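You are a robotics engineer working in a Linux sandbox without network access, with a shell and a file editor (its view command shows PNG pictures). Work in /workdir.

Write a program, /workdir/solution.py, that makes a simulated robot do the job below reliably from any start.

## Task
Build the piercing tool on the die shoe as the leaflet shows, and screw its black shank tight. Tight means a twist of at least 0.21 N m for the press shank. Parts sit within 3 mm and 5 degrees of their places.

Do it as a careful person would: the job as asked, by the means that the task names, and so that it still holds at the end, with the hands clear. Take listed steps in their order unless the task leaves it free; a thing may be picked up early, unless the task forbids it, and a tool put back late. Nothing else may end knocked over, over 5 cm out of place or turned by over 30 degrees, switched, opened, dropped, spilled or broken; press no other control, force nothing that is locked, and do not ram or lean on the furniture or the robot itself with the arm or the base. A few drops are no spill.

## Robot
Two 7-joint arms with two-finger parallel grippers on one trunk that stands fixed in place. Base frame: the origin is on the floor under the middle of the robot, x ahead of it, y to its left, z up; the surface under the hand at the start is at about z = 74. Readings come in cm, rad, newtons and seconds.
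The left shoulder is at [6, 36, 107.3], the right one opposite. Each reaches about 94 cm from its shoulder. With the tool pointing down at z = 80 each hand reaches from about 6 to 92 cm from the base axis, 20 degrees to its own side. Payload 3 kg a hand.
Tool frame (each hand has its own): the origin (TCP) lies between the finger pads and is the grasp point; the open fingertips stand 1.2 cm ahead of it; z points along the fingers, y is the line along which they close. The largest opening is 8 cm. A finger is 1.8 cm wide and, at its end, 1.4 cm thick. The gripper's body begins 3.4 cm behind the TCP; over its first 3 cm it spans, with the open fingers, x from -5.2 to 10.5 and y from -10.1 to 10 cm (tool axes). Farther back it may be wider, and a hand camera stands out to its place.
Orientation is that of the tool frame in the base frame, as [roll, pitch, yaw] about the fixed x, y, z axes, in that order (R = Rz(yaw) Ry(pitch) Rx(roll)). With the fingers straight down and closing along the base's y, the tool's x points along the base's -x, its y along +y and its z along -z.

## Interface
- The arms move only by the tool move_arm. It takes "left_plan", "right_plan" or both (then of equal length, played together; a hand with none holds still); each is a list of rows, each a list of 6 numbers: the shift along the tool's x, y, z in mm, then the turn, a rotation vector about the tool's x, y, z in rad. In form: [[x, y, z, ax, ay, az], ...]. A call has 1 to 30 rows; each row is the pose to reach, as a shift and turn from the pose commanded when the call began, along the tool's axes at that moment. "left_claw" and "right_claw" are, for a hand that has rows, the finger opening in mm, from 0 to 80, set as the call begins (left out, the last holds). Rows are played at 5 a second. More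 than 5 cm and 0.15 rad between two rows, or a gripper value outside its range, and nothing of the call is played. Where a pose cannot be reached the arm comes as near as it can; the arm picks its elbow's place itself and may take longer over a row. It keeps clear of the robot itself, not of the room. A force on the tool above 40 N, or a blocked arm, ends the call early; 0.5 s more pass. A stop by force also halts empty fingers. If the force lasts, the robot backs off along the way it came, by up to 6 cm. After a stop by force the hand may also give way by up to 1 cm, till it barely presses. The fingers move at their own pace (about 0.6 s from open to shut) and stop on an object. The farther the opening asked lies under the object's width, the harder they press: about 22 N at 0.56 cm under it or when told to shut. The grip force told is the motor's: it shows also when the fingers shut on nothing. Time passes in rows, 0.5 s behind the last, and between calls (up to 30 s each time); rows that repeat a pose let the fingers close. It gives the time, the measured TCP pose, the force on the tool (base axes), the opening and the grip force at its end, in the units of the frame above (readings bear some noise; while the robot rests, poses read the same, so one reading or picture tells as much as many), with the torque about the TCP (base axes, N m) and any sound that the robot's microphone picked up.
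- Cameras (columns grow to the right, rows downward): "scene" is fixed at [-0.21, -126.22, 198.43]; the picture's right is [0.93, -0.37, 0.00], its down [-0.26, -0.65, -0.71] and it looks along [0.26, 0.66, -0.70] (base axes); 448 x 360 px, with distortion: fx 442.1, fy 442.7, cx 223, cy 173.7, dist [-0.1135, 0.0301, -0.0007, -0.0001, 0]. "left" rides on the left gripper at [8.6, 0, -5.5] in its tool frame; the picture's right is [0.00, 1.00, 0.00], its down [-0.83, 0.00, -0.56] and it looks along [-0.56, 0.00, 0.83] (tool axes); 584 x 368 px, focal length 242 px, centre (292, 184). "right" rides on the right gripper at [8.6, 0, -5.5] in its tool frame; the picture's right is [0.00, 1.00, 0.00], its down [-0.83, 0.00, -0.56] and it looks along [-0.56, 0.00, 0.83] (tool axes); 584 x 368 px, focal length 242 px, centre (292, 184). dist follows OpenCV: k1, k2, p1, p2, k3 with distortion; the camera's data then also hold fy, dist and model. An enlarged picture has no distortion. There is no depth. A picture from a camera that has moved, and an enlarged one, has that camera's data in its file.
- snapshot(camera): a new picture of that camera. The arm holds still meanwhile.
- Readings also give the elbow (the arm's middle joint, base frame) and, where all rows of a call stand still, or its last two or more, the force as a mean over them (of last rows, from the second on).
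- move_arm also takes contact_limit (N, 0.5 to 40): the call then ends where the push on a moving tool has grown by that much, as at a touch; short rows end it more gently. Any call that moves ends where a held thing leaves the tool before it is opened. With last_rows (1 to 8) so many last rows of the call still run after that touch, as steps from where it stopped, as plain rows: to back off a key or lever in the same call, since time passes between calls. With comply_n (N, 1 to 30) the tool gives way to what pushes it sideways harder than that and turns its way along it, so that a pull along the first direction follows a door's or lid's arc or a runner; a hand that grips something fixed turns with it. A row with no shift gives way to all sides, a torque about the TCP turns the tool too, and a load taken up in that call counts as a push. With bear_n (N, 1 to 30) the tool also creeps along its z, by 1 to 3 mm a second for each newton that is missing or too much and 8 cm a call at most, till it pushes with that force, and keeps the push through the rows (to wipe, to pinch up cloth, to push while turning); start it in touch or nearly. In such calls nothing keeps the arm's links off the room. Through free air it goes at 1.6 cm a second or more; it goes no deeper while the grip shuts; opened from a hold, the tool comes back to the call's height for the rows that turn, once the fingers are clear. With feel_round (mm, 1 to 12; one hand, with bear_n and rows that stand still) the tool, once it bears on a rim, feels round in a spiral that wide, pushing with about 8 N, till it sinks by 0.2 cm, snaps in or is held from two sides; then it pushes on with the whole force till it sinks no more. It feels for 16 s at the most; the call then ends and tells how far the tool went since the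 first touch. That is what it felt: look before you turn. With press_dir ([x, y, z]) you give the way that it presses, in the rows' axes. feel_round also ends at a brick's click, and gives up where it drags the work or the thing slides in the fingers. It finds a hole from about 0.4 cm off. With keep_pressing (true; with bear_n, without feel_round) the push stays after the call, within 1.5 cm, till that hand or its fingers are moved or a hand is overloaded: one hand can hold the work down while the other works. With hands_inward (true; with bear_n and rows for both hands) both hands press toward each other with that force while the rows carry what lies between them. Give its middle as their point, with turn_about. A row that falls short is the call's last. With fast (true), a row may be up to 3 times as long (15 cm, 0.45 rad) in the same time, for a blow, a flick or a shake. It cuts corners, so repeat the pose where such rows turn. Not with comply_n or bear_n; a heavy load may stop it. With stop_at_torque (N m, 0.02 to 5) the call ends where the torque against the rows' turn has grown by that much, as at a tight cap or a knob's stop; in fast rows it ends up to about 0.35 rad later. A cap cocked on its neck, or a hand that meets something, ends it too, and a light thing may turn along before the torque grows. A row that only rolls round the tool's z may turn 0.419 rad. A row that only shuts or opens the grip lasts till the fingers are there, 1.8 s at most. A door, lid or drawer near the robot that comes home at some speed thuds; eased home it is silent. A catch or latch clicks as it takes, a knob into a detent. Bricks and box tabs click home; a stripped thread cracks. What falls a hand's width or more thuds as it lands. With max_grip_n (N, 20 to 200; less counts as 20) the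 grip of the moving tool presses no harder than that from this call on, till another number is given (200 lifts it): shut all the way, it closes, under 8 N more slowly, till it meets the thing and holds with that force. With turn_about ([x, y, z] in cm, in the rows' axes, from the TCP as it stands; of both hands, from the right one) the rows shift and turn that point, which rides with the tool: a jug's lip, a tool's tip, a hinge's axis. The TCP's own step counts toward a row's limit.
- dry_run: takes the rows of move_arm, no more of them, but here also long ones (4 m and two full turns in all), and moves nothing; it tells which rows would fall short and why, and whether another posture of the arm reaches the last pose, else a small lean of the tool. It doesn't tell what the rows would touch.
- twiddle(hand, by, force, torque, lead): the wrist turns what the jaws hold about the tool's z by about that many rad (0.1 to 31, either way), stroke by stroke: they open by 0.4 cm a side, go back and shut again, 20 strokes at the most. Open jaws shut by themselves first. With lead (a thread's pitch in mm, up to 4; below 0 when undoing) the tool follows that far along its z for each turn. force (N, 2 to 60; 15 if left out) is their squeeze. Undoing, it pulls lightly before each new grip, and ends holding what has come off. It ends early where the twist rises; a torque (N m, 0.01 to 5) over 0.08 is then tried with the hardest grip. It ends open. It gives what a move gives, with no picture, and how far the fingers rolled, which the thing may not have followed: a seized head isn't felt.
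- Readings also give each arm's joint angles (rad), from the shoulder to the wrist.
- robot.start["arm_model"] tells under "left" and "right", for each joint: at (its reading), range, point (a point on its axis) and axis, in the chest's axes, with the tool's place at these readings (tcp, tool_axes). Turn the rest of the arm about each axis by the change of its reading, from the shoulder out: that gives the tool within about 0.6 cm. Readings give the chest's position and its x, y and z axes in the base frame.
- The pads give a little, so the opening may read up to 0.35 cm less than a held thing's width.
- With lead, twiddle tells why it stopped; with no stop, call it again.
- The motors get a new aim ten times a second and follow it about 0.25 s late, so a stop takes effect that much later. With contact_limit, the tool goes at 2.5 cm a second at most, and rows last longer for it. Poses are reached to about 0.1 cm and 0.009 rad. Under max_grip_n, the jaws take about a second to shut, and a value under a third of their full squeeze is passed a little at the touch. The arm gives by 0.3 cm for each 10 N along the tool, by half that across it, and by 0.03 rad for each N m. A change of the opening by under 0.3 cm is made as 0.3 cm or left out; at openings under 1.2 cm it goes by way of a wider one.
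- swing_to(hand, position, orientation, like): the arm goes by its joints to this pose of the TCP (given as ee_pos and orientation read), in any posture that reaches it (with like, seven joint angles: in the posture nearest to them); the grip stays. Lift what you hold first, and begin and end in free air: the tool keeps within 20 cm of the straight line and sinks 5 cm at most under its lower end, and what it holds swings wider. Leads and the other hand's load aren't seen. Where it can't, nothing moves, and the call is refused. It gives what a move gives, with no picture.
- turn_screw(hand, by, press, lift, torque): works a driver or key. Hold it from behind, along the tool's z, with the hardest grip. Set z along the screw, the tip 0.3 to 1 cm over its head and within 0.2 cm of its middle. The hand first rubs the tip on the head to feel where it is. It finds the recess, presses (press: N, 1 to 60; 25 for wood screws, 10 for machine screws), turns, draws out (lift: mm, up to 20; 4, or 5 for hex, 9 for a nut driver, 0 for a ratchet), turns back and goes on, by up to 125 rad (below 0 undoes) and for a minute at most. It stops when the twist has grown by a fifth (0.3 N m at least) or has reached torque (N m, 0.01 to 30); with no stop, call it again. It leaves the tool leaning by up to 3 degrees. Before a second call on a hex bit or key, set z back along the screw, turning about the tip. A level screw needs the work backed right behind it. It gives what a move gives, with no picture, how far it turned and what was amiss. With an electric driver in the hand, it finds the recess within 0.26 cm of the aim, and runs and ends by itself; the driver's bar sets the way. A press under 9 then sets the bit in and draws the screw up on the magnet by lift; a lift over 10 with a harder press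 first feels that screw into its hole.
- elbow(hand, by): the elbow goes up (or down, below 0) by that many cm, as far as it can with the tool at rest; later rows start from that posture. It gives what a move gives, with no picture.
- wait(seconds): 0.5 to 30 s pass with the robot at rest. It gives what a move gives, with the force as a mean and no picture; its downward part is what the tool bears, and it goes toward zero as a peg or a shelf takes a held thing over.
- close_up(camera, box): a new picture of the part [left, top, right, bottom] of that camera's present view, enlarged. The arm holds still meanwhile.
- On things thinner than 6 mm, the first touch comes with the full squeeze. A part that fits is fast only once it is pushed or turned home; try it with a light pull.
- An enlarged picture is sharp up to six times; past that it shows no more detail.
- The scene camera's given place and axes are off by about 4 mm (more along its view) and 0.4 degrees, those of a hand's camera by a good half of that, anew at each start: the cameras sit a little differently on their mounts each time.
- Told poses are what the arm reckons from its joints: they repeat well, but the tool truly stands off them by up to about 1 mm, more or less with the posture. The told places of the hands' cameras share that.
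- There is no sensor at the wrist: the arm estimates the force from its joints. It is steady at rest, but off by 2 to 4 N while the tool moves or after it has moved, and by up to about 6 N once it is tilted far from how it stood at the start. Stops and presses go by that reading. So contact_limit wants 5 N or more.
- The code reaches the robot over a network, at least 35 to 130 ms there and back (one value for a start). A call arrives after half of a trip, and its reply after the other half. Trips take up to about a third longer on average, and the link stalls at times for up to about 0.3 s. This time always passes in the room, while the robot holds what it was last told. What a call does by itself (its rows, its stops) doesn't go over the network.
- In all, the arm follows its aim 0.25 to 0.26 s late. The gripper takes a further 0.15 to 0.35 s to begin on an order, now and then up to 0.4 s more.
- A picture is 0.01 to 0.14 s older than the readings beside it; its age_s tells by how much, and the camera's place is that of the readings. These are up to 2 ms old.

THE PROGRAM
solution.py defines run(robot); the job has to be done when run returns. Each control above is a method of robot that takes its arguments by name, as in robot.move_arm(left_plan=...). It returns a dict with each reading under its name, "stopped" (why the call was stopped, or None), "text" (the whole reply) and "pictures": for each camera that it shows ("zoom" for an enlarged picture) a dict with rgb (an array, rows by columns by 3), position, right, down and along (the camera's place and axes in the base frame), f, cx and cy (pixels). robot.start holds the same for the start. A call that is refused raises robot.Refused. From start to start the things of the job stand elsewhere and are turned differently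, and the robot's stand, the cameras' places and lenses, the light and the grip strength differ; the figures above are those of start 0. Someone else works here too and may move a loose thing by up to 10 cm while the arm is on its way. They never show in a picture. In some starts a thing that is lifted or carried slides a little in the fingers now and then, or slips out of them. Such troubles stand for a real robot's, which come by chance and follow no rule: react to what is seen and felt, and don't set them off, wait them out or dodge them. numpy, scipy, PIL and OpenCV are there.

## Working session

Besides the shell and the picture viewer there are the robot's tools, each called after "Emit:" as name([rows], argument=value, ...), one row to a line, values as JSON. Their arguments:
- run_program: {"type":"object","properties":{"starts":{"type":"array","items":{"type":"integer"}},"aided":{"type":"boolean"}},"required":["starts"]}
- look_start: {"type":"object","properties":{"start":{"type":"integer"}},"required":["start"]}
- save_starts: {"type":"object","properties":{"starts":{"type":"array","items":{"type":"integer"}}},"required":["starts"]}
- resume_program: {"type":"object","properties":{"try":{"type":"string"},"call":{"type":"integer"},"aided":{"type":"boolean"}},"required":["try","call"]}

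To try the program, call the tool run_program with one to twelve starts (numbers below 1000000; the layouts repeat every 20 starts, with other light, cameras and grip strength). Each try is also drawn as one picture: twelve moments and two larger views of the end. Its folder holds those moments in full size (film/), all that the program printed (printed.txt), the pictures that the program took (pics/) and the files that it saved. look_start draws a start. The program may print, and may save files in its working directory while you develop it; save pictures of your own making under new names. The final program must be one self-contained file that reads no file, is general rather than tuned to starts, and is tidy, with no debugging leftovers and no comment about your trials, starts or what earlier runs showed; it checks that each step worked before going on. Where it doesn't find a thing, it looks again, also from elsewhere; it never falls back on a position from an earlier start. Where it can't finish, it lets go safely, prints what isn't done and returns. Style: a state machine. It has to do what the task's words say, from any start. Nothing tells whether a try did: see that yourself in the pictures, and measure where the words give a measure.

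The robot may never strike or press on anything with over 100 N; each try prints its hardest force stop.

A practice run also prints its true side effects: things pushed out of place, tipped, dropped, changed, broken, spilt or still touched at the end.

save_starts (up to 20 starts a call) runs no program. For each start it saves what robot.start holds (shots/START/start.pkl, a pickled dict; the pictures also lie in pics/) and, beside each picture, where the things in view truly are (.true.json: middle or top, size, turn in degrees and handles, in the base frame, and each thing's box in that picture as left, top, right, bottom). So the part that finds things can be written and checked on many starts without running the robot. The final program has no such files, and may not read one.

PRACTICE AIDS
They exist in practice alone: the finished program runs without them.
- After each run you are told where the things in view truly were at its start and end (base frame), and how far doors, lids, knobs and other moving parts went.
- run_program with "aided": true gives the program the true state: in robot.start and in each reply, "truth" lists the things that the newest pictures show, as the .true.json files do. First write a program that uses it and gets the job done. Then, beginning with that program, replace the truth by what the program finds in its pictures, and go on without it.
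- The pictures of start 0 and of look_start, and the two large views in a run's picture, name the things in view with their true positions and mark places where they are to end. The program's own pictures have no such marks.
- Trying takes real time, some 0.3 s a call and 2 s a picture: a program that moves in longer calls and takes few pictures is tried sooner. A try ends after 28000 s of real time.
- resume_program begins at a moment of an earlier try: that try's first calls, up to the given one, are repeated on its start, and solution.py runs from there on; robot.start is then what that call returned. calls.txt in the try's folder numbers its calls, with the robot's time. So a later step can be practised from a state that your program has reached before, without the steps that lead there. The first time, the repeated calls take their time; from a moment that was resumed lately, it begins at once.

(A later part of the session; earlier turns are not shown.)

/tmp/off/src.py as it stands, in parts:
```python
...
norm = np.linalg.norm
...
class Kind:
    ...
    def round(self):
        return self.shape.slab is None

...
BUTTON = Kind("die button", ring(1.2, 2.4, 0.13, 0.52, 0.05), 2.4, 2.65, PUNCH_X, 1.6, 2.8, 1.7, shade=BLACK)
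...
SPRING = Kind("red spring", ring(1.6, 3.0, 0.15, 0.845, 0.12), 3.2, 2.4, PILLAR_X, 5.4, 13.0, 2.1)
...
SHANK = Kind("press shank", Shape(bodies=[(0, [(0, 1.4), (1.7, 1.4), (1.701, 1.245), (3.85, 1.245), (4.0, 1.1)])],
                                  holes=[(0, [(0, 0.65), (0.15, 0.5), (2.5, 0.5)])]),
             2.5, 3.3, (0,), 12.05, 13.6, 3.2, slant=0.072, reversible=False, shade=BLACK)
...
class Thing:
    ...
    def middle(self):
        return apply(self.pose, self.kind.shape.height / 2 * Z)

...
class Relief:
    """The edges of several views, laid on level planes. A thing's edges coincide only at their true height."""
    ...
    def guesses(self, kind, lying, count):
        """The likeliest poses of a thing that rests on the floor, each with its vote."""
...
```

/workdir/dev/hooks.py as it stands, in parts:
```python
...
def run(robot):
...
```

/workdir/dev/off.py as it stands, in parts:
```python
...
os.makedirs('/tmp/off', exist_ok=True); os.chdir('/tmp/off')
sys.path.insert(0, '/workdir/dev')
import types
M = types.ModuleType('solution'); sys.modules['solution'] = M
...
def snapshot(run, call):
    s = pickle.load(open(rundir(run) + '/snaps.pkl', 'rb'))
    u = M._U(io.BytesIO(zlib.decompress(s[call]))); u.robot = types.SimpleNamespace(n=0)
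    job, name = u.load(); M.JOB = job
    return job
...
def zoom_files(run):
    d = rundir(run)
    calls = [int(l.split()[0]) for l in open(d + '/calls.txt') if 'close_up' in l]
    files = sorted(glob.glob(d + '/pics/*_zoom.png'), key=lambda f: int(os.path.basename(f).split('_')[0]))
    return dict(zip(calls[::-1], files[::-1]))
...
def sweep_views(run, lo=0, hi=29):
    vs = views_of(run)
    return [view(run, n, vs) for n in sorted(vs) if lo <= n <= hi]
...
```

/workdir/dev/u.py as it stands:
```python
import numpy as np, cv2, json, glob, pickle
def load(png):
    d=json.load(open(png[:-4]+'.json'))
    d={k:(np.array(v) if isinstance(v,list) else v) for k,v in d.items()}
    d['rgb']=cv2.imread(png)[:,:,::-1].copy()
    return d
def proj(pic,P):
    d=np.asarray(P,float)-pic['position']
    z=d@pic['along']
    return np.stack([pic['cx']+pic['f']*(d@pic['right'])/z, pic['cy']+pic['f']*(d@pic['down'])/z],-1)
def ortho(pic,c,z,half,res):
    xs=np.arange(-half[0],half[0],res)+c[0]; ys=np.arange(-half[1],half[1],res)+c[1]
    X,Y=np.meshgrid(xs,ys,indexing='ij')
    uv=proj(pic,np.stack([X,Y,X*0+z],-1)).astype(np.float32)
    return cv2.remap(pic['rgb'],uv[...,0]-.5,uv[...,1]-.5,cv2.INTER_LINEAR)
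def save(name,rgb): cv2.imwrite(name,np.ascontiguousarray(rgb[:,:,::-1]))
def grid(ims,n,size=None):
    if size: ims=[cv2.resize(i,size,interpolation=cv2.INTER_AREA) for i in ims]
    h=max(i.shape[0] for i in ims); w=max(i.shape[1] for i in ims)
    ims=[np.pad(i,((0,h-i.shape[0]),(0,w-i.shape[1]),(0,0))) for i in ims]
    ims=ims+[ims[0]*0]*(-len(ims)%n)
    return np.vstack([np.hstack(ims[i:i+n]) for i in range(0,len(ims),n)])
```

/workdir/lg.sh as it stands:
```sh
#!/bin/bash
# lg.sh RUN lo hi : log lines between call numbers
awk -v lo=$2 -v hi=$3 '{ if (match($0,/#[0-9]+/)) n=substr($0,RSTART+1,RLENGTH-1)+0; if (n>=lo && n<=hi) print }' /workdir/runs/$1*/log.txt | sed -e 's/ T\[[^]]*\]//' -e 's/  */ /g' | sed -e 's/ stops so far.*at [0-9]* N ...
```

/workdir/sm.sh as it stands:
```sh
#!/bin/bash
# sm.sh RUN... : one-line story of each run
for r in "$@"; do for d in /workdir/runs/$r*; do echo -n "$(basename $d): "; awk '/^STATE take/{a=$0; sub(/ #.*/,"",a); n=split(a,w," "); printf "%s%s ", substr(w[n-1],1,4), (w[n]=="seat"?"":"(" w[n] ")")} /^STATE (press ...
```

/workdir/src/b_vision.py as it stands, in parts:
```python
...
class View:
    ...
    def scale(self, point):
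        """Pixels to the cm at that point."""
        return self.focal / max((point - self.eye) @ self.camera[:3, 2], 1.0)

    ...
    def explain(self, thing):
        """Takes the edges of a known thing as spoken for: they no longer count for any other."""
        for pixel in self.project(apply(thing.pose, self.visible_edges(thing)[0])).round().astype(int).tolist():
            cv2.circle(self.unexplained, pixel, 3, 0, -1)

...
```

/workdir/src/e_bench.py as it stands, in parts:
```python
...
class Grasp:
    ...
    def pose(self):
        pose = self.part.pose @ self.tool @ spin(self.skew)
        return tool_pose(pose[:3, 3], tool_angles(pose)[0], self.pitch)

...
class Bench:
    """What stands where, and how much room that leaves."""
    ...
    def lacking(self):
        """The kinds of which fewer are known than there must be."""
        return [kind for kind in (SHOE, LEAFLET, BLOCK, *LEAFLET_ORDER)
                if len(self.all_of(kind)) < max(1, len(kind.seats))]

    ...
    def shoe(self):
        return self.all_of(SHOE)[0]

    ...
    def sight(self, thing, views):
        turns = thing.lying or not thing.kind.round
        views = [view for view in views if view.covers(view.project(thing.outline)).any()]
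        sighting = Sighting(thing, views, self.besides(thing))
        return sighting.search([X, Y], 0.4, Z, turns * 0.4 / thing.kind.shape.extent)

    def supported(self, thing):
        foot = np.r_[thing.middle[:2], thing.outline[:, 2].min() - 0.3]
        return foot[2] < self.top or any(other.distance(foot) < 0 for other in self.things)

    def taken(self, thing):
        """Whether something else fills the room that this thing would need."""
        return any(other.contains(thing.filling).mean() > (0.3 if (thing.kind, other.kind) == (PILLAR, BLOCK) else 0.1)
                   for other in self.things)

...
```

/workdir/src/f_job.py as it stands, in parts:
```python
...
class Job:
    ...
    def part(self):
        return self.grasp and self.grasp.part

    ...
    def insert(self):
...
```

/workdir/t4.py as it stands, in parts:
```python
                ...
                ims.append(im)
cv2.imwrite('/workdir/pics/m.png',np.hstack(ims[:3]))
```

Emit:
run_program(starts=[37,41,42,43])

```text
start 37: the program ran to its end; ended at 858 s after 629 calls; force stops 2, the hardest at 42 N; side effects: none; picture: runs/035_start37/film.png
truly, at the start (base frame, cm): guide pillar middle [55.7, 28.2, 80.8], turned -90.0 degrees; die button middle [36.5, -20.1, 75.2], turned -63.0 degrees; bronze pillar collar middle [27.5, 33.2, 74.8], turned -38.0 degrees; red rubber spring middle [27.4, 8.1, 75.5], turned -61.0 degrees; piercing punch middle [31.5, 24.3, 77.1], turned 9.0 degrees; guide pillar middle [55.8, 23.4, 80.8], turned -90.0 degrees; die button middle [28.8, -17.8, 75.2], turned -40.0 degrees; bronze pillar collar middle [37.3, 36.5, 74.8], turned 123.0 degrees; red rubber spring middle [30.2, 15.5, 75.5], turned -53.0 degrees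; piercing punch middle [36.5, 19.5, 77.1], turned -90.0 degrees; yellow stripper plate middle [29.9, -33.8, 74.5], turned -87.0 degrees; punch plate middle [38.4, -34.9, 76.6], turned -101.0 degrees; blue top plate middle [49.9, -32.8, 74.6], turned -73.0 degrees; press shank middle [33.8, -8.4, 75.4], turned -34.0 degrees; leaflet middle [67.6, -16.9, 87.3], turned -89.0 degrees; pillar block middle [55.8, 21.0, 75.7], turned -90.0 degrees
truly, at the end (base frame, cm): guide pillar middle [42.0, -12.0, 80.8], turned -29.0 degrees; die button middle [42.0, -7.8, 76.8], turned 152.0 degrees; bronze pillar collar middle [42.0, -11.9, 77.6], turned 51.0 degrees; red rubber spring middle [27.4, 8.1, 75.5], turned -61.0 degrees; piercing punch middle [31.5, 24.3, 77.1], turned 9.0 degrees; guide pillar middle [42.0, 2.0, 80.8], turned -32.0 degrees; die button middle [42.0, -2.2, 76.8], turned 93.0 degrees; bronze pillar collar middle [42.0, 2.0, 77.6], turned 168.0 degrees; red rubber spring middle [30.2, 15.5, 75.5], turned -53.0 degrees; piercing punch middle [36.5, 19.5, 77.1], turned -90.0 degrees; yellow stripper plate middle [39.5, -20.8, 76.8], turned -82.0 degrees; punch plate middle [38.4, -34.9, 76.6], turned -101.0 degrees; blue top plate middle [49.9, -32.8, 74.6], turned -73.0 degrees; press shank middle [33.8, -8.4, 75.4], turned -34.0 degrees; die shoe middle [42.0, -5.0, 75.4], turned -90.0 degrees; pillar block middle [55.1, 20.8, 75.7], turned -90.0 degrees
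setback 143 the die button was dropped
setback 449 the yellow stripper plate was dropped
setback 575 there is no way to take the yellow stripper plate
setback 606 there is no way to take the yellow stripper plate
setback 629 there is no way to take the yellow stripper plate

start 41: the program ran to its end; ended at 614 s after 479 calls; force stops 0; side effects: none; picture: runs/035_start41/film.png
truly, at the start (base frame, cm): guide pillar middle [59.1, 38.6, 80.8], turned -95.0 degrees; die button middle [38.6, 9.1, 75.2], turned 3.0 degrees; bronze pillar collar middle [42.6, 22.7, 74.8], turned -50.0 degrees; red rubber spring middle [67.9, 29.7, 75.5], turned -161.0 degrees; piercing punch middle [42.2, 33.9, 77.1], turned -88.0 degrees; guide pillar middle [58.6, 33.8, 80.8], turned -95.0 degrees; die button middle [34.1, 11.6, 75.2], turned 19.0 degrees; bronze pillar collar middle [32.3, 21.4, 74.8], turned -89.0 degrees; red rubber spring middle [34.5, 30.4, 75.5], turned 134.0 degrees; piercing punch middle [40.5, 44.7, 77.1], turned 66.0 degrees; yellow stripper plate middle [33.9, -14.7, 74.5], turned 70.0 degrees; punch plate middle [44.0, -23.0, 76.6], turned -94.0 degrees; blue top plate middle [58.6, -30.9, 74.6], turned -148.0 degrees; press shank middle [57.1, -10.1, 75.4], turned -59.0 degrees; pillar block middle [58.4, 31.4, 75.7], turned -95.0 degrees; die shoe middle [47.0, 5.0, 75.4], turned -90.0 degrees
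truly, at the end (base frame, cm): guide pillar middle [59.1, 38.6, 80.8], turned -95.0 degrees; die button middle [38.6, 9.1, 75.2], turned 3.0 degrees; bronze pillar collar middle [42.6, 22.7, 74.8], turned -50.0 degrees; red rubber spring middle [67.9, 29.7, 75.5], turned -161.0 degrees; piercing punch middle [42.2, 33.9, 77.1], turned -88.0 degrees; guide pillar middle [58.6, 33.8, 80.8], turned -95.0 degrees; die button middle [46.8, 7.8, 77.5], turned 80.0 degrees; bronze pillar collar middle [32.3, 21.4, 74.8], turned -89.0 degrees; red rubber spring middle [34.5, 30.4, 75.5], turned 134.0 degrees; piercing punch middle [40.5, 44.7, 77.1], turned 66.0 degrees; yellow stripper plate middle [33.9, -14.7, 74.5], turned 70.0 degrees; punch plate middle [44.0, -23.0, 76.6], turned -94.0 degrees; blue top plate middle [58.6, -30.9, 74.6], turned -148.0 degrees; press shank middle [57.1, -10.1, 75.4], turned -59.0 degrees; die shoe middle [47.0, 5.0, 75.4], turned -90.0 degrees; pillar block middle [58.4, 31.4, 75.7], turned -95.0 degrees
setback 82 the die button was dropped

start 42: the program ran to its end; ended at 1206 s after 811 calls; force stops 0; side effects: none; picture: runs/035_start42/film.png
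truly, at the start (base frame, cm): guide pillar middle [61.1, 32.0, 80.8], turned -88.0 degrees; die button middle [34.2, 28.4, 75.2], turned 28.0 degrees; bronze pillar collar middle [36.1, 5.0, 74.8], turned -49.0 degrees; red rubber spring middle [49.1, 19.4, 75.5], turned -140.0 degrees; piercing punch middle [58.3, 5.0, 77.1], turned -117.0 degrees; guide pillar middle [61.2, 27.2, 80.8], turned -88.0 degrees; die button middle [47.4, 33.9, 75.2], turned -85.0 degrees; bronze pillar collar middle [54.3, 34.6, 74.8], turned -83.0 degrees; red rubber spring middle [46.2, 27.8, 75.5], turned -129.0 degrees; piercing punch middle [40.0, 20.8, 77.1], turned -164.0 degrees; yellow stripper plate middle [34.1, -26.1, 74.5], turned 104.0 degrees; punch plate middle [44.6, -22.0, 76.6], turned -77.0 degrees; blue top plate middle [52.5, -25.0, 74.6], turned -90.0 degrees; press shank middle [60.5, -30.5, 75.4], turned 58.0 degrees; die shoe middle [47.0, 0.0, 75.4], turned -90.0 degrees; pillar block middle [61.3, 24.8, 75.7], turned -88.0 degrees
truly, at the end (base frame, cm): guide pillar middle [47.0, -7.0, 80.8], turned -45.0 degrees; die button middle [47.1, -2.8, 77.0], turned 2.0 degrees; bronze pillar collar middle [47.0, 7.0, 77.6], turned -5.0 degrees; red rubber spring middle [57.6, 7.9, 75.6], turned -120.0 degrees; piercing punch middle [58.3, 5.0, 77.2], turned -118.0 degrees; guide pillar middle [47.0, 7.0, 80.8], turned -30.0 degrees; die button middle [47.0, 2.8, 76.8], turned -25.0 degrees; bronze pillar collar middle [47.0, -7.0, 77.6], turned -83.0 degrees; red rubber spring middle [47.0, 7.0, 80.9], turned -54.0 degrees; piercing punch middle [40.0, 20.8, 77.1], turned -164.0 degrees; yellow stripper plate middle [47.0, 0.0, 78.9], turned 90.0 degrees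; punch plate middle [44.6, -22.0, 76.6], turned -77.0 degrees; blue top plate middle [52.5, -25.0, 74.6], turned -90.0 degrees; press shank middle [60.5, -30.5, 75.4], turned 58.0 degrees; die shoe middle [47.0, 0.0, 75.4], turned -90.0 degrees
setback 92 the die button was dropped
setback 122 the die button is not home
setback 299 the bronze collar was dropped
setback 354 the bronze collar is not where it was
setback 424 the bronze collar was dropped
setback 499 the red spring was dropped
setback 539 the arm was stopped on its way
setback 565 the red spring is not where it was
setback 613 the red spring slipped out
setback 658 the red spring was dropped
setback 686 the red spring slipped out

start 43: the program ran to its end; ended at 2076 s after 1514 calls; force stops 0; side effects: none; picture: runs/035_start43/film.png
truly, at the start (base frame, cm): guide pillar middle [56.7, 32.6, 80.8], turned -100.0 degrees; die button middle [28.2, -12.0, 75.2], turned -94.0 degrees; bronze pillar collar middle [54.1, 1.8, 74.8], turned 149.0 degrees; red rubber spring middle [31.5, 6.2, 75.5], turned -45.0 degrees; piercing punch middle [47.7, 10.6, 77.1], turned 60.0 degrees; guide pillar middle [55.9, 27.9, 80.8], turned -100.0 degrees; die button middle [30.4, -1.9, 75.2], turned 127.0 degrees; bronze pillar collar middle [36.6, 25.6, 74.8], turned -15.0 degrees; red rubber spring middle [30.2, 13.4, 75.5], turned 94.0 degrees; piercing punch middle [39.6, 12.5, 77.1], turned 115.0 degrees; yellow stripper plate middle [29.5, -26.8, 74.5], turned -90.0 degrees; punch plate middle [45.2, -41.8, 76.6], turned 122.0 degrees; blue top plate middle [57.4, -23.3, 74.6], turned 11.0 degrees; press shank middle [42.8, -21.3, 75.4], turned 80.0 degrees; pillar block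 middle [55.5, 25.5, 75.7], turned -100.0 degrees; die shoe middle [42.0, -5.0, 75.4], turned -90.0 degrees
truly, at the end (base frame, cm): guide pillar middle [42.1, -12.0, 80.8], turned -45.0 degrees; bronze pillar collar middle [42.0, -12.0, 77.6], turned 20.0 degrees; red rubber spring middle [42.0, 2.0, 80.9], turned 136.0 degrees; piercing punch middle [47.6, 1.8, 76.9], turned 120.0 degrees; guide pillar middle [42.0, 2.0, 80.8], turned -30.0 degrees; piercing punch middle [42.1, -2.2, 81.8], turned 55.0 degrees; yellow stripper plate middle [42.0, -5.0, 78.9], turned -90.0 degrees; punch plate middle [42.1, -5.0, 85.0], turned 90.0 degrees; blue top plate middle [57.4, -23.3, 74.6], turned 11.0 degrees; press shank middle [37.3, -26.7, 75.4], turned 48.0 degrees; die shoe middle [42.0, -5.0, 75.4], turned -90.0 degrees; leaflet middle [72.6, 6.1, 87.3], turned -91.0 degrees
setback 90 the die button was dropped
setback 119 the die button is not home
setback 131 the die button is not where it was
setback 176 the die button was dropped
setback 431 the bronze collar was dropped
setback 503 the bronze collar is not where it was
setback 525 the bronze collar was dropped
setback 596 the red spring was dropped
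setback 653 the red spring was dropped
setback 667 the red spring is not where it was
setback 710 the punch plate was dropped
setback 755 the piercing punch was dropped
setback 1090 the piercing punch is not where it was
setback 1228 the piercing punch is not where it was
```

```bash
cd /workdir; sed -i 's# /would fall short/{printf "d "}# /^STATE (inspect|search)/{printf "%s ", substr($2,1,1)}#' sm.sh; ./sm.sh 035_; ./lg.sh 035_start37 60 150 | grep -E "STOCK|DROP" | cut -c1-260; ./lg.sh 035_start37 445 580 | grep -E "STOCK|DROP|STATE|SETB" | cut -c1-220
```

```text
035_start37: i i i i i s i i butt [die button was dropped #143] i butt <press> butt(move) butt(move) butt(move) butt(move) butt(stand) butt pill <back_off> pill coll coll(move) coll plat [yellow stripper plate was dropped #449] i i i i s i i i i s i i i [SETBACK there is no way to take the yellow stripper plate #574] i i i i [SETBACK there is no way to take the yellow stripper plate #605] i i i [SETBACK there is no way to take the yellow stripper plate #628] 
035_start41: i i butt [die button was dropped #82] i i s i i i i i i s i i i i i i i i i s i i i i i i i i i s i i i i i i i i i i s 
035_start42: i i i butt [die button was dropped #92] i butt [die button is not home #121] i i <resume> <press> butt(move) butt(move) butt(move) butt(stand) butt pill pill coll [bronze collar was dropped #299] i i i i coll [bronze collar is not where it was #353] i i i i i i i coll [bronze collar was dropped #424] i i coll plat spri [red spring was dropped #499] i i spri [arm was stopped on its way #539] i i spri(stand) [red spring is not where it was #564] i i spri(move) spri(stand) [red spring slipped out #613] i i spri(stand) spri [red spring was dropped #658] i i spri(move) [red spring slipped out #686] i i i i i i i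 i i i i i s 
035_start43: i i i butt [die button was dropped #90] i butt [die button is not home #118] i [die button is not where it was #130] i i <resume> <press> butt [die button was dropped #176] i i i i s i i i i i s i i s i butt <press> shan(move) pill pill coll [bronze collar was dropped #431] i i i i coll coll(move) [bronze collar is not where it was #502] i coll [bronze collar was dropped #525] i coll plat spri [red spring was dropped #596] i spri spri(move) spri [red spring was dropped #653] i spri [red spring is not where it was #666] i spri plat [punch plate was dropped #710] i plat punc [piercing punch was dropped #755] i i i i i i i i s i i i i i i i i i s i i i i i i i s i i i i i i i punc [piercing punch is not where it was #1089] i i i i i s i i i i i i i i i [piercing punch is not where it was #1227] i i i i i s i i i i i i i i i i s i i i i i i i i i i i i s 
 STOCK gone new punch[31.5,24.3,77.2] doubts shank[28.4,32.8,76.0]
 STOCK gone new doubts shank[35.1,-8.0,76.0] shank[35.0,-8.6,76.0]
 STOCK gone new doubts
 STOCK gone new doubts shankL[30.3,-26.3,76.4] shankL[21.1,-25.0,75.4] shankL[21.2,-21.3,75.4]
 STOCK gone new doubts shankL[33.8,-8.4,75.4] shank[34.7,-8.4,76.0] shankL[44.4,-43.6,75.4] shank[43.9,-43.0,76.0]
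 STOCK gone new shankL[33.8,-8.4,75.4] doubts
 DROP die button [ 37.99 -15.22 81.86]
STATE carry yellow stripper plate seat #445 real 698 cpu 77
 DROP yellow stripper plate [ 39. -16.77 90.74]
SETBACK the yellow stripper plate was dropped
STATE recover yellow stripper plate seat #449 real 707 cpu 78
STATE find_parts #457 real 714 cpu 78
 STOCK gone new doubts plate[43.9,-9.6,77.3] plate[38.9,-15.3,77.3] plate[41.8,-7.7,77.3]
STATE inspect #457 real 719 cpu 83
 STOCK gone new doubts plate[43.5,-9.1,77.3] plate[42.2,-8.0,77.3] plate[38.9,-15.2,77.3] plate[38.5,-7.0,77.3]
STATE inspect #465 real 732 cpu 88
 STOCK gone new doubts plate[44.7,-10.7,77.3] plate[45.5,-14.2,77.3] plate[43.5,-9.1,77.3] plate[41.6,-7.6,77.3]
STATE inspect #473 real 745 cpu 92
 STOCK gone new doubts plate[38.9,-15.2,77.3] plate[44.1,-9.7,77.3] plate[42.3,-8.1,77.3] plate[38.7,-7.0,77.3]
STATE inspect #481 real 757 cpu 97
STATE search #481 real 757 cpu 97
STATE find_parts #508 real 782 cpu 97
 STOCK gone new doubts plate[54.9,20.8,77.9] plate[39.2,-7.0,77.3] plate[44.1,-9.8,77.3]
STATE inspect #508 real 790 cpu 105
 STOCK gone new doubts plate[55.3,30.2,77.9] plate[57.0,29.8,77.9] plate[58.0,17.1,77.9] plate[54.8,20.9,77.9]
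STATE inspect #516 real 804 cpu 109
 STOCK gone new doubts plate[45.0,-11.3,77.3] plate[45.5,-13.8,77.3] plate[44.3,-10.0,77.3] plate[38.9,-15.1,77.3]
STATE inspect #524 real 816 cpu 113
 STOCK gone new doubts plate[38.9,-15.2,77.3] plate[43.5,-9.0,77.3] plate[42.4,-8.2,77.3] plate[38.5,-6.9,77.3]
STATE inspect #532 real 828 cpu 118
STATE search #532 real 828 cpu 118
STATE find_parts #559 real 852 cpu 118
 STOCK gone new doubts plate[54.8,20.9,77.9] plate[38.9,-7.0,77.3] plate[42.5,-8.1,77.3] plate[43.8,-9.3,77.3]
STATE inspect #559 real 859 cpu 125
 STOCK gone new doubts plate[54.9,20.8,77.9] plate[59.0,22.1,77.9] plate[55.2,30.2,77.9] plate[58.7,28.8,77.9]
STATE inspect #567 real 870 cpu 129
 STOCK gone new plate[45.2,-12.0,77.3] doubts
STATE inspect #575 real 882 cpu 133
STATE next_step #575 real 882 cpu 133
SETBACK there is no way to take the yellow stripper plate
STATE recover #575 real 882 cpu 134
```

```bash
cd /workdir && cat > zs.py <<'E'
# zs.py RUN n n n ... : montage of the zoom pictures of those calls
import sys; sys.path.insert(0,'/workdir/dev')
from off import *
args=sys.argv[1:]; ims=[]; run=None
for a in args:
    if '_' in a: run=a; z=zoom_files(run); continue
    n=int(a); n=min(k for k in z if k>=n); im=cv2.resize(cv2.imread(z[n]),(438,276),interpolation=cv2.INTER_AREA); cv2.putText(im,f'{run[-2:]}:{n}',(3,18),0,.6,(255,255,0),2); ims.append(im)
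while len(ims)%3: ims.append(ims[0]*0)
cv2.imwrite('/workdir/pics/m.png',np.vstack([np.hstack(ims[i:i+3]) for i in range(0,len(ims),3)]))
E
./lg.sh 035_start41 78 110 | grep -E "STOCK|DROP|SETB" | cut -c1-220; ./lg.sh 035_start43 172 200 | grep -E "STOCK|DROP|SETB" | cut -c1-220;  ./lg.sh 035_start43 750 775 | grep -E "STOCK|DROP|SETB" | cut -c1-220; ./lg.sh 035_start42 680 715 | grep -E "STOCK|DROP|SETB" | cut -c1-220; python3 zs.py 035_start37 453 457 035_start41 88 92 035_start43 182 186 761 035_start42 690 694
```

```text
 DROP die button [47.12 7.8 81.86]
SETBACK the die button was dropped
 STOCK gone new doubts button[46.6,7.9,78.1] buttonL[47.2,7.8,78.1]
 STOCK gone new doubts button[47.0,7.8,76.9] button[46.6,7.9,78.1]
 DROP die button [37.5 -3.63 81.89]
SETBACK the die button was dropped
 STOCK gone new doubts buttonL[21.3,9.5,75.2] buttonL[21.3,-0.2,75.2] buttonL[21.2,1.5,75.2] button[21.8,-0.7,75.2]
 STOCK gone new doubts buttonL[21.3,6.2,75.2]
 STOCK gone new doubts buttonL[21.2,-2.5,75.2]
 DROP piercing punch [42.13 -2.16 95.35]
SETBACK the piercing punch was dropped
 STOCK gone new doubts punch[26.7,-18.1,77.2] punch[38.8,-16.1,77.2] punchL[49.4,4.8,74.8] punchL[53.2,11.7,74.8]
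 STOCK gone new doubts punchL[21.9,-25.5,74.8]
SETBACK the red spring slipped out
 STOCK gone new doubts springL[57.1,7.9,75.6] spring[56.9,7.5,75.5] springL[68.0,26.0,75.6] spring[67.3,25.9,75.5]
 STOCK gone new doubts springL[57.1,7.9,75.6] spring[57.0,7.6,75.5] springL[51.0,7.7,78.4]
 STOCK gone new doubts
```

View /workdir/pics/m.png

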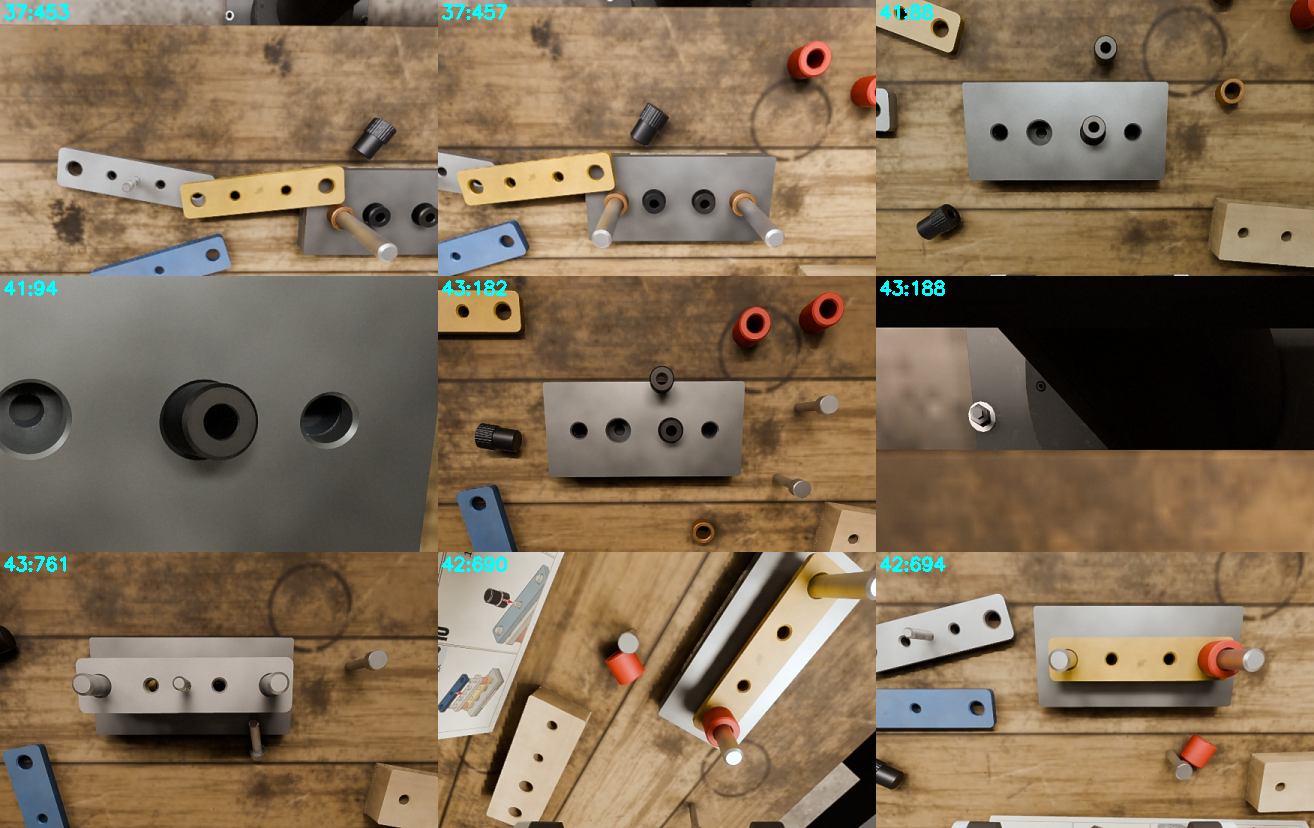

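```bash
cd /workdir && ./lg.sh 035_start37 60 125 | grep -E "STOCK|STATE" | cut -c1-200; cat >> dev/off.py <<'E'
def stock_case(run, call, hi):
    """the bench of the state at this call, and the views taken up to hi"""
    job = snapshot(run, call); b = job.bench
    if job.part is not None and not job.part.built_in: b.things = [t for t in b.things if t is not job.part]
    return b, sweep_views(run, call + 1, hi)
def nm(t): return f"{t.kind.name.split()[-1]}{'L' * bool(t.lying)}{t.middle.round(1).tolist()}t{np.degrees(np.arccos(np.clip(t.pose[2,2],-1,1))):.0f}".replace(' ', '')
Bench.take_stock = M._ts
E
cat > t4.py <<'E'
import sys,re,time; sys.path.insert(0,'/workdir/dev')
from off import *
for run,call,hi,kind,place in (('035_start43',176,184,BUTTON,(37.5,-3.6)),('035_start42',686,694,SPRING,(57.6,7.9)),('035_start42',694,702,SPRING,(57.6,7.9)),('035_start37',68,76,SHANK,(33.8,-8.4)),('035_start37',76,84,SHANK,(33.8,-8.4))):
    b,vs=stock_case(run,call,hi)
    for t in b.things:
        for v in vs: v.explain(t)
    print(run,call,len(vs),[round(v.scale(np.r_[place,75])) for v in vs],[k.name for k in b.lacking()])
    table=Relief(vs,b.top)
    floors=[table,Relief(vs,b.top+2.8,b.shoe.outline)]
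    for fl in floors:
        for lying in (0,1):
            for i,(v,t) in enumerate(fl.guesses(kind,lying,30)):
                if norm(t.middle[:2]-place)<1.6:
                    s=b.sight(t,vs); th=Thing(kind,s.pose); print('  ',i,round(float(v),2),nm(t),b.supported(t),b.taken(t),'->',nm(th),round(s.score,2),round(s.belief,2),b.taken(th))
E
python3 t4.py
```

```text
STATE find_parts #60 real 79 cpu 11
STATE inspect #60 real 121 cpu 34
 STOCK gone new punch[31.5,24.3,77.2] doubts shank[28.4,32.8,76.0]
STATE inspect #68 real 141 cpu 35
 STOCK gone new doubts shank[35.1,-8.0,76.0] shank[35.0,-8.6,76.0]
STATE inspect #76 real 150 cpu 37
 STOCK gone new doubts
STATE inspect #85 real 160 cpu 38
 STOCK gone new doubts shankL[30.3,-26.3,76.4] shankL[21.1,-25.0,75.4] shankL[21.2,-21.3,75.4]
STATE inspect #94 real 171 cpu 39
STATE search #94 real 171 cpu 39
STATE find_parts #121 real 196 cpu 40
 STOCK gone new doubts shankL[33.8,-8.4,75.4] shank[34.7,-8.4,76.0] shankL[44.4,-43.6,75.4] shank[43.9,-43.0,76.0]
STATE inspect #121 real 202 cpu 46
035_start43 176 3 [12, 12, 12] ['die button']
   7 0.28 button[37.1,-3.2,75.2]t0 True True -> button[37.2,-3.3,75.2]t0 0.15 0.18 True
   9 0.21 button[38.5,-3.0,75.2]t0 True True -> button[38.0,-3.4,75.2]t0 0.0 0.0 True
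   10 0.27 buttonL[38.3,-2.4,75.2]t90 True True -> buttonL[37.8,-1.9,75.2]t90 -0.06 -0.06 True
   0 0.61 button[37.0,-3.3,78.0]t0 False False -> button[37.1,-3.2,78.0]t0 0.58 0.7 False
   1 0.43 buttonL[37.0,-3.3,78.0]t90 False False -> buttonL[37.1,-3.2,78.0]t90 0.24 0.28 False
035_start42 686 3 [13, 12, 11] ['red spring']
   3 0.26 spring[56.8,7.6,75.5]t0 True False -> spring[56.9,7.5,75.5]t0 0.36 0.36 False
   0 0.55 springL[57.0,7.8,75.6]t90 True False -> springL[57.1,7.9,75.6]t90 0.48 0.48 False
035_start42 694 3 [36, 36, 36] ['red spring']
   0 0.39 spring[57.2,7.3,75.5]t0 True False -> spring[57.0,7.6,75.5]t0 0.34 0.34 False
   0 0.64 springL[57.2,7.9,75.6]t90 True False -> springL[57.1,7.9,75.6]t90 0.46 0.46 False
035_start37 68 3 [33, 31, 33] ['press shank']
   0 0.35 shank[35.0,-8.6,76.0]t0 True False -> shank[35.0,-8.6,76.0]t0 0.14 0.17 False
   1 0.33 shank[35.0,-7.6,76.0]t0 True False -> shank[35.1,-8.0,76.0]t0 0.14 0.17 False
   0 0.33 shankL[34.4,-7.8,75.4]t94 True False -> shankL[34.0,-7.6,75.4]t94 0.06 0.07 False
   0 0.29 shank[34.6,-7.3,78.8]t0 False False -> shank[34.6,-7.5,78.8]t0 0.09 0.1 False
   0 0.19 shankL[34.0,-8.1,78.2]t94 False False -> shankL[34.2,-7.7,78.2]t94 -0.02 -0.02 False
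035_start37 76 2 [42, 41] ['press shank']
```

```bash
cd /workdir && f() { ./lg.sh $1 $2 $3 260 | grep -v "dry " | sed -E "s/ el[0-9]+//; s/ real [0-9]+ cpu [0-9]+//; s/ \((left|right) hand\)//; s/'//g; s/[0-9]+s //; s/ r \[.*//" | cut -c1-150; }; declare -f f > f.sh; f 035_start42 114 121; echo; f 035_start43 112 131 | head -14; echo; f 035_start42 145 232 | grep -E "STATE (take|put)|SEE meas|GRIP|limit: 8"
```

```text
 #115 l p[47.02 2.85 80.58] a[-0. 0.2 -0.06] F[-0.1 -0.7 4.5] o2.33 g33.3
 #116 l p[46.82 2.76 79.76] a[-0. -0.3 0.56] F[-1.1 -2.3 3.1] o2.33 g32.8
STATE insert die button seat #116
 #117 l {contact_limit: 8} p[47.03 2.78 79. ] a[-0. -0.3 0.56] F[ 0.2 -2.6 2.8] o2.33 g32.9 stopped in row 7: contact
 #118 l {bear_n: 14, feel_round: 2} p[47.04 2.71 78.62] a[-0. 0.7 2.56] F[-1.1 -2.3 5.5] o2.32 g33.2 the left tool went since the first touch: [0.02, 
 GRIP [-0.93 -0.05 3.08] was [-0.07 -0.04 2.64] turn [-0.03 -7.07 0.01]
 #120 l {left_claw: 30.999999999999996} p[47.04 2.72 78.62] a[-0. 0.7 2.56] F[-1.5 -1.9 5.8] o3.12 g0.0
 #121 l p[47.05 2.69 91.45] a[-0. 0.7 2.56] F[-1.2 -1.1 2.6] o3.12 g0.1
STATE check die button seat #121
 SEE height_over_seat die button sc 0.87 n [182] at [47.04 2.74 75.96] d [ 0.03 -0.04 0.38]
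SETBACK the die button is not home

 #112 l p[41.91 -2.25 80.7 ] a[ 0.01 -1.1 0.36] F[ 0.7 -0.1 1.2] o2.29 g25.8
 #113 l p[41.94 -2.26 79.97] a[ 0.01 -1.1 0.36] F[ 4. -0.9 -0.5] o2.29 g25.4
STATE insert die button seat #113
 #114 l {contact_limit: 8} p[41.98 -2.25 79.34] a[ 0.01 -1.1 0.36] F[ 2.3 -3.2 0.2] o2.29 g26.1 stopped in row 7: contact
 #115 l {bear_n: 14, feel_round: 2} p[42.01 -2.19 78.79] a[ 0.01 -1.4 -0.04] F[ 1.6 -1. 4.1] o2.29 g26.1 the left tool went since the first touch: [0.
 GRIP [-0.76 0.05 3.13] was [-0.05 0.04 2.76] turn [ 0. -6.59 -0.03]
 #117 l {left_claw: 30.999999999999996} p[42.01 -2.19 78.79] a[ 0.01 -1.4 -0.04] F[ 1.3 -0.4 4.5] o3.07 g0.0
 #118 l p[41.92 -2.23 91.52] a[ 0.01 -1.4 -0.04] F[ 1.7 -2.4 0.7] o3.07 g0.1
STATE check die button seat #118
 SEE height_over_seat die button sc 0.85 n [183] at [42.03 -2.18 76.1 ] d [-0. -0.01 0.47]
SETBACK the die button is not home
STATE recover die button seat #119
 #120 l {left_claw: 36.0} p[41.93 -2.23 91.5 ] a[ 0.01 -1.4 -0.04] F[ 1.5 -2.4 0.7] o3.57 g0.1
 #121 l p[ 41.95 -2.19 100. ] a[ 0.01 -1.4 -0.04] F[ 1.7 -2.7 -0.8] o3.57 g0.1

 SEE measure die button sc 0.87 n [189] at [41.69 15.67 75.18] d [ 0.06 0.02 -0.01]
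STATE take die button move #155
 SEE measure die button sc 0.84 n [191] at [41.71 15.65 75.17] d [ 0.01 -0.02 -0.01]
STATE put_down die button move #161
 GRIP [ 0.76 -0.03 0.25] was [0.77 0. 0.21] turn [0.02 0.49 0. ]
 #165 l {contact_limit: 8} p[37.29 -3.52 75.41] a[ 3.14 -0.2 -0.16] F[-1.9 0. 4.9] o2.27 g32.8 stopped in row 6: contact
 SEE measure die button sc 0.83 n [191] at [38.11 -3.03 75.16] d [-0. 0.46 -0.02]
STATE take die button move #172
 SEE measure die button sc 0.81 n [194] at [38.05 -2.99 75.15] d [-0.06 0.05 -0.01]
STATE put_down die button move #178
 GRIP [ 1.61 -0.04 0.3 ] was [1.64 0. 0.29] turn [ 0.02 0.29 -0.03]
 #182 l {contact_limit: 8} p[36.53 -3.53 75.43] a[ 3.14 -0.2 -0.16] F[-0.7 -0.9 2.5] o2.27 g32.4 stopped in row 6: contact
 SEE measure die button sc 0.87 n [190] at [38.22 -3.37 75.16] d [ 0.11 0.12 -0.02]
STATE take die button move #189
 SEE measure die button sc 0.79 n [191] at [38.17 -3.34 75.15] d [-0.05 0.03 -0.01]
STATE put_down die button move #195
 GRIP [ 0.68 -0.03 0.2 ] was [0.72 0. 0.19] turn [ 0.01 1.03 -0.06]
 #199 l {contact_limit: 8} p[37.48 -3.53 75.33] a[ 3.14 -0.9 0.16] F[ 1.5 -0.6 4.1] o2.28 g32.7
 SEE measure die button sc 0.87 n [190] at [38.2 -3.65 75.19] d [ 0.12 -0.15 -0.01]
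STATE take die button stand #211
 SEE measure die button sc 0.64 n [199] at [38.55 -3.5 75.22] d [0.34 0.15 0.03]
STATE put_down die button stand #217
 #220 r {contact_limit: 8} p[39.49 26.78 75.74] a[ 2.74 87.3 0.06] F[-1.4 1.5 6. ] o2.3 g32.9
 SEE measure die button sc 0.92 n [204] at [39.63 26.56 73.96] d [-0.28 0.05 -0.04]
STATE take die button seat #228
 SEE measure die button sc 0.83 n [200] at [39.57 26.56 73.9 ] d [-0.06 0.01 -0.06]
```

```bash
cd /workdir && . ./f.sh; f 035_start42 532 566 | grep -vE "STOCK|inspect|find_parts" | grep -vE "a\[ ?-?0. (2|3|4)[0-9]" | head -34; echo; f 035_start42 600 613 | tail -12; echo; f 035_start42 679 686
```

```text
 #532 l {left_claw: 39.0} p[46.88 6.98 83.88] a[ 0. -0.4 -0.04] F[-1.3 -1.7 3. ] o3.88 g0.1
 #533 l p[46.86 7.02 91.51] a[ 0. -0.4 -0.04] F[-0.1 -2.4 2.8] o3.88 g0.0
STATE check red spring seat #533
 SEE height_over_seat red spring sc 0.87 n [197] at [47. 6.98 79.37] d [-0.02 0.01 -0.01]
STATE next_step red spring seat #534
 #535 l p[ 38.22 62.09 109.16] a[-0.01 0. -0.16] F[-1.4 -2.8 1.6] o3.88 g0.1
STATE approach red spring stand #536
 #537 r {right_claw: 44.0} p[ 38.06 -62.06 109.2 ] a[0. 0.2 0.36] F[-0.3 1.2 1. ] o4.42 g0.1
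 #538 r p[36.34 -0.33 84.93] a[ 1.63 0.7 -0.16] F[ 0.6 -0.8 1.7] o4.42 g0.1
 #539 r p[36.12 10.92 86.32] a[1.93 0. 0.36] F[-1.6 1.1 1. ] o4.42 g0.2 right hand out of reach, approached as far as the arm can: row 4 (row 4: joint
SETBACK the arm was stopped on its way
STATE recover red spring stand #539
 #540 r {right_claw: 44.2} p[36.07 10.92 86.32] a[1.93 0. 0.16] F[-1.6 1. 1.2] o4.42 g0.0
 #541 r p[ 36.03 10.88 100. ] a[ 1.93 -0.2 -0.06] F[-0.5 1.4 -1.4] o4.42 g0.1
 #542 r p[ 36.31 11.64 100.06] a[1.75 3. 0.06] F[0.1 0.9 0.7] o4.42 g0.1 right hand out of reach, approached as far as the arm can: row 2 (row 2: join
 #544 r p[ 36.47 11.62 100.06] a[ 1.73 2.8 -0.06] F[-0.1 2.2 0.7] o4.42 g0.1 right hand out of reach, approached as far as the arm can: row 1 (row 1: 
 #550 r p[ 38.44 10.97 100.16] a[-0.01 31.9 -0.36] F[ 0.2 -0.1 -0.5] o8.0 g0.1 right hand out of reach, approached as far as the arm can: row 3 (row 3
 #554 r p[ 38.59 2.73 100.2 ] a[-0.01 30.2 -0.16] F[-1.4 -0.3 0.6] o8.0 g0.0
STATE next_step #555
 #558 r p[ 37.81 -62.04 109.13] a[0. 0.5 0.36] F[ 0.6 0.9 -0.5] o8.0 g0.0
 #559 swing_to r {hand: right, position: [38.0, -62.0, 109.28], orientation: [3.141592653589793, 0.0, 3.141592653589793], like: [0.171, -0.6, -0.752, 
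STATE approach red spring stand #560
 #561 l {left_claw: 44.0} p[ 38.26 62.08 109.15] a[-0.01 0. -0.16] F[-2. -2.6 2.4] o4.38 g0.0
 #562 l p[28.44 11.96 89. ] a[-2.78 -0.2 0.06] F[ 0.6 -0.1 3.7] o4.38 g0.0
 SEE measure red spring sc 0.41 n [232] at [26.75 11.29 75.58] d [0.29 0.17 0. ]
STATE take red spring stand #563
 #564 l p[28.78 11.96 80.16] a[ -2.83 -56.2 0.56] F[-1.3 -2.8 1.1] o4.38 g0.0
 SEE measure red spring sc 0.24 n [255] at [26.87 11.15 75.57] d [ 0.12 -0.14 -0.01]
SETBACK the red spring is not where it was
STATE recover red spring stand #565
 #566 l {left_claw: 44.0} p[28.77 11.97 80.17] a[ -2.83 -56. 0.56] F[-1.2 -2.7 1.2] o4.38 g0.1

 SEE measure red spring sc 0.89 n [231] at [45.65 28.03 75.58] d [-0.26 0. -0. ]
STATE take red spring stand #605
 #606 l p[45.62 27.11 80.2 ] a[ -1.58 -56.2 0.16] F[ 0.7 -1. 4. ] o4.38 g0.0
 SEE measure red spring sc 0.85 n [255] at [45.61 28.03 75.59] d [-0.04 -0. 0.01]
 #608 l p[45.59 27.13 78.77] a[ -1.58 -56.2 0.16] F[ 0.4 -2.1 3. ] o4.38 g0.1
 #609 l {contact_limit: 12} p[45.6 27.14 75.69] a[ -1.58 -56.2 0.16] F[-1.1 -2.8 2.8] o4.38 g0.1
 #610 l {left_claw: 0.0, max_grip_n: 20} p[45.6 27.15 75.72] a[ -1.58 -56.2 0.16] F[-0.6 -2.7 3. ] o2.8 g17.7
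 #611 l p[45.64 27.12 79.14] a[ -1.58 -56.4 -0.56] F[-3.4 -2.6 1.9] o2.78 g18.6
STATE put_down red spring stand #611
 #613 l p[45.79 26.73 79.11] a[-0.92 23.6 -0.36] F[ 1.3 -1.9 4.6] o2.21 g0.2 stopped in row 10: the held thing left the tool; the commanded pose is no
SETBACK the red spring slipped out
STATE recover red spring stand #613

 #679 r p[54.35 4.54 88.83] a[2.96 0.4 0.36] F[-0.3 0.9 0.8] o6.61 g0.1
 SEE measure red spring sc 0.63 n [223] at [53.62 5.18 75.59] d [-0.08 0.03 -0.01]
STATE take red spring move #680
 #681 r p[54.19 4.48 79.84] a[ 2.95 -0.3 0.06] F[-0.5 1. 0.8] o6.61 g0.0
 SEE measure red spring sc 0.55 n [200] at [53.76 5.23 75.58] d [ 0.14 0.06 -0.01]
 #683 r p[54.37 4.5 78.37] a[ 2.93 -0.3 0.06] F[-0.8 0.6 1.3] o6.61 g0.1
 #684 r {contact_limit: 12} p[54.38 4.55 75.42] a[ 2.93 -0.3 0.06] F[0.4 0.6 1.7] o6.61 g0.0
 #685 r {right_claw: 0.0, max_grip_n: 20} p[54.39 4.52 75.42] a[ 2.93 -0.4 -0.06] F[-1.1 0.8 2.8] o3.77 g19.2
 #686 r p[54.33 4.57 78.92] a[ 2.93 -0.4 -0.06] F[-0.4 0.9 -2.2] o3.74 g17.9
SETBACK the red spring slipped out
STATE recover red spring move #686
```

```bash
cd /workdir && cat > fs.py <<'E'
# fs.py RUN n n ... : montage of fit overlays at/after those calls
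import sys,glob,cv2,numpy as np,os
ims=[]
for a in sys.argv[1:]:
    if '_' in a: fs=sorted(glob.glob(f'/workdir/runs/{a}/fit_*_0.jpg')); continue
    f=[f for f in fs if int(os.path.basename(f)[4:8])>=int(a)][0]; ims.append(cv2.resize(cv2.imread(f),(438,276),interpolation=cv2.INTER_AREA))
while len(ims)%3: ims.append(ims[0]*0)
cv2.imwrite('/workdir/pics/m.png',np.vstack([np.hstack(ims[i:i+3]) for i in range(0,len(ims),3)]))
E
. ./f.sh; f 035_start42 345 354 | grep -E "SEE|STATE|STOCK"; f 035_start43 478 503 | grep -E "SEE|STATE|limit: 8|back" ;  f 035_start43 660 667 | grep -E "SEE|STATE|STOCK"; f 035_start37 395 425 | grep -E "SEE|STATE|limit: [0-9]|GRIP"; python3 fs.py 035_start42 562 565 682 353 035_start43 502 666
```

```text
STATE insert bronze collar seat #346
STATE check bronze collar seat #349
 SEE height_over_seat bronze collar sc 0.88 n [166] at [47.01 7. 76.73] d [-0.01 0.02 -0.04]
STATE next_step bronze collar seat #350
STATE approach bronze collar drag #351
 SEE measure bronze collar sc 0.17 n [208] at [68.43 28.12 75.28] d [ 0.72 -0.99 0. ]
STATE recover bronze collar drag #354
STATE insert bronze collar seat #478
STATE check bronze collar seat #481
 SEE height_over_seat bronze collar sc 0.91 n [167] at [42.01 2.01 76.85] d [-0.02 -0.02 0.01]
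STATE next_step bronze collar seat #482
STATE approach bronze collar move #483
 SEE measure bronze collar sc 0.85 n [208] at [57.64 5.88 75.34] d [-0.01 -0.02 0. ]
STATE take bronze collar move #486
 SEE measure bronze collar sc 0.79 n [230] at [57.62 5.91 75.36] d [-0.02 0.03 0.02]
STATE put_down bronze collar move #492
 #497 l {contact_limit: 8} p[39.32 26.24 75.65] a[ -2.35 -60.1 -0.36] F[-0.6 0. 0.8] o2.49 g25.9
STATE next_step bronze collar move #499
STATE approach bronze collar stand #500
 SEE measure bronze collar sc -0.05 n [206] at [37.54 25.6 75.33] d [-0.26 0.8 0. ]
STATE recover bronze collar stand #503
STATE find_parts #661
 STOCK gone new spring[36.9,21.1,75.5] doubts
STATE inspect #661
STATE next_step #661
STATE approach red spring seat #662
 SEE measure red spring sc 0.92 n [258] at [36.91 21.15 74.02] d [0.02 0.05 0. ]
STATE take red spring seat #665
 SEE measure red spring sc 0.03 n [247] at [37.12 20.57 74.02] d [ 0.21 -0.59 -0. ]
STATE recover red spring seat #667
STATE approach bronze collar move #399
 SEE measure bronze collar sc 0.86 n [237] at [27.47 33.25 74.05] d [0.06 0.02 0.01]
STATE take bronze collar move #402
 SEE measure bronze collar sc 0.92 n [234] at [27.46 33.21 74.06] d [-0.01 -0.04 0.01]
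 #406 l {contact_limit: 12} p[27.45 33.25 75.61] a[ 0.79 45. 0.16] F[-1.2 0.2 1.2] o3.77 g0.1
STATE put_down bronze collar move #408
 GRIP [-0.64 -0. 1.41] was [-0.65 -0. 1.4 ] turn [ 0.02 -0.29 0.01]
 #412 l {contact_limit: 8} p[42.31 28.14 75.63] a[-0. 45.9 0.16] F[-0.5 -0.1 0.1] o2.5 g37.3 stopped in row 6: contact
STATE next_step bronze collar move #414
STATE approach bronze collar seat #415
 SEE measure bronze collar sc 0.95 n [234] at [42.38 28.24 74.05] d [0.06 0.04 0.02]
STATE take bronze collar seat #418
 SEE measure bronze collar sc 0.93 n [231] at [42.37 28.21 74.05] d [-0.01 -0.02 0. ]
 #422 l {contact_limit: 12} p[42.36 28.22 75.48] a[-2.35 0.4 0.16] F[-1.1 -1.6 1. ] o3.8 g0.1
STATE carry bronze collar seat #424
```

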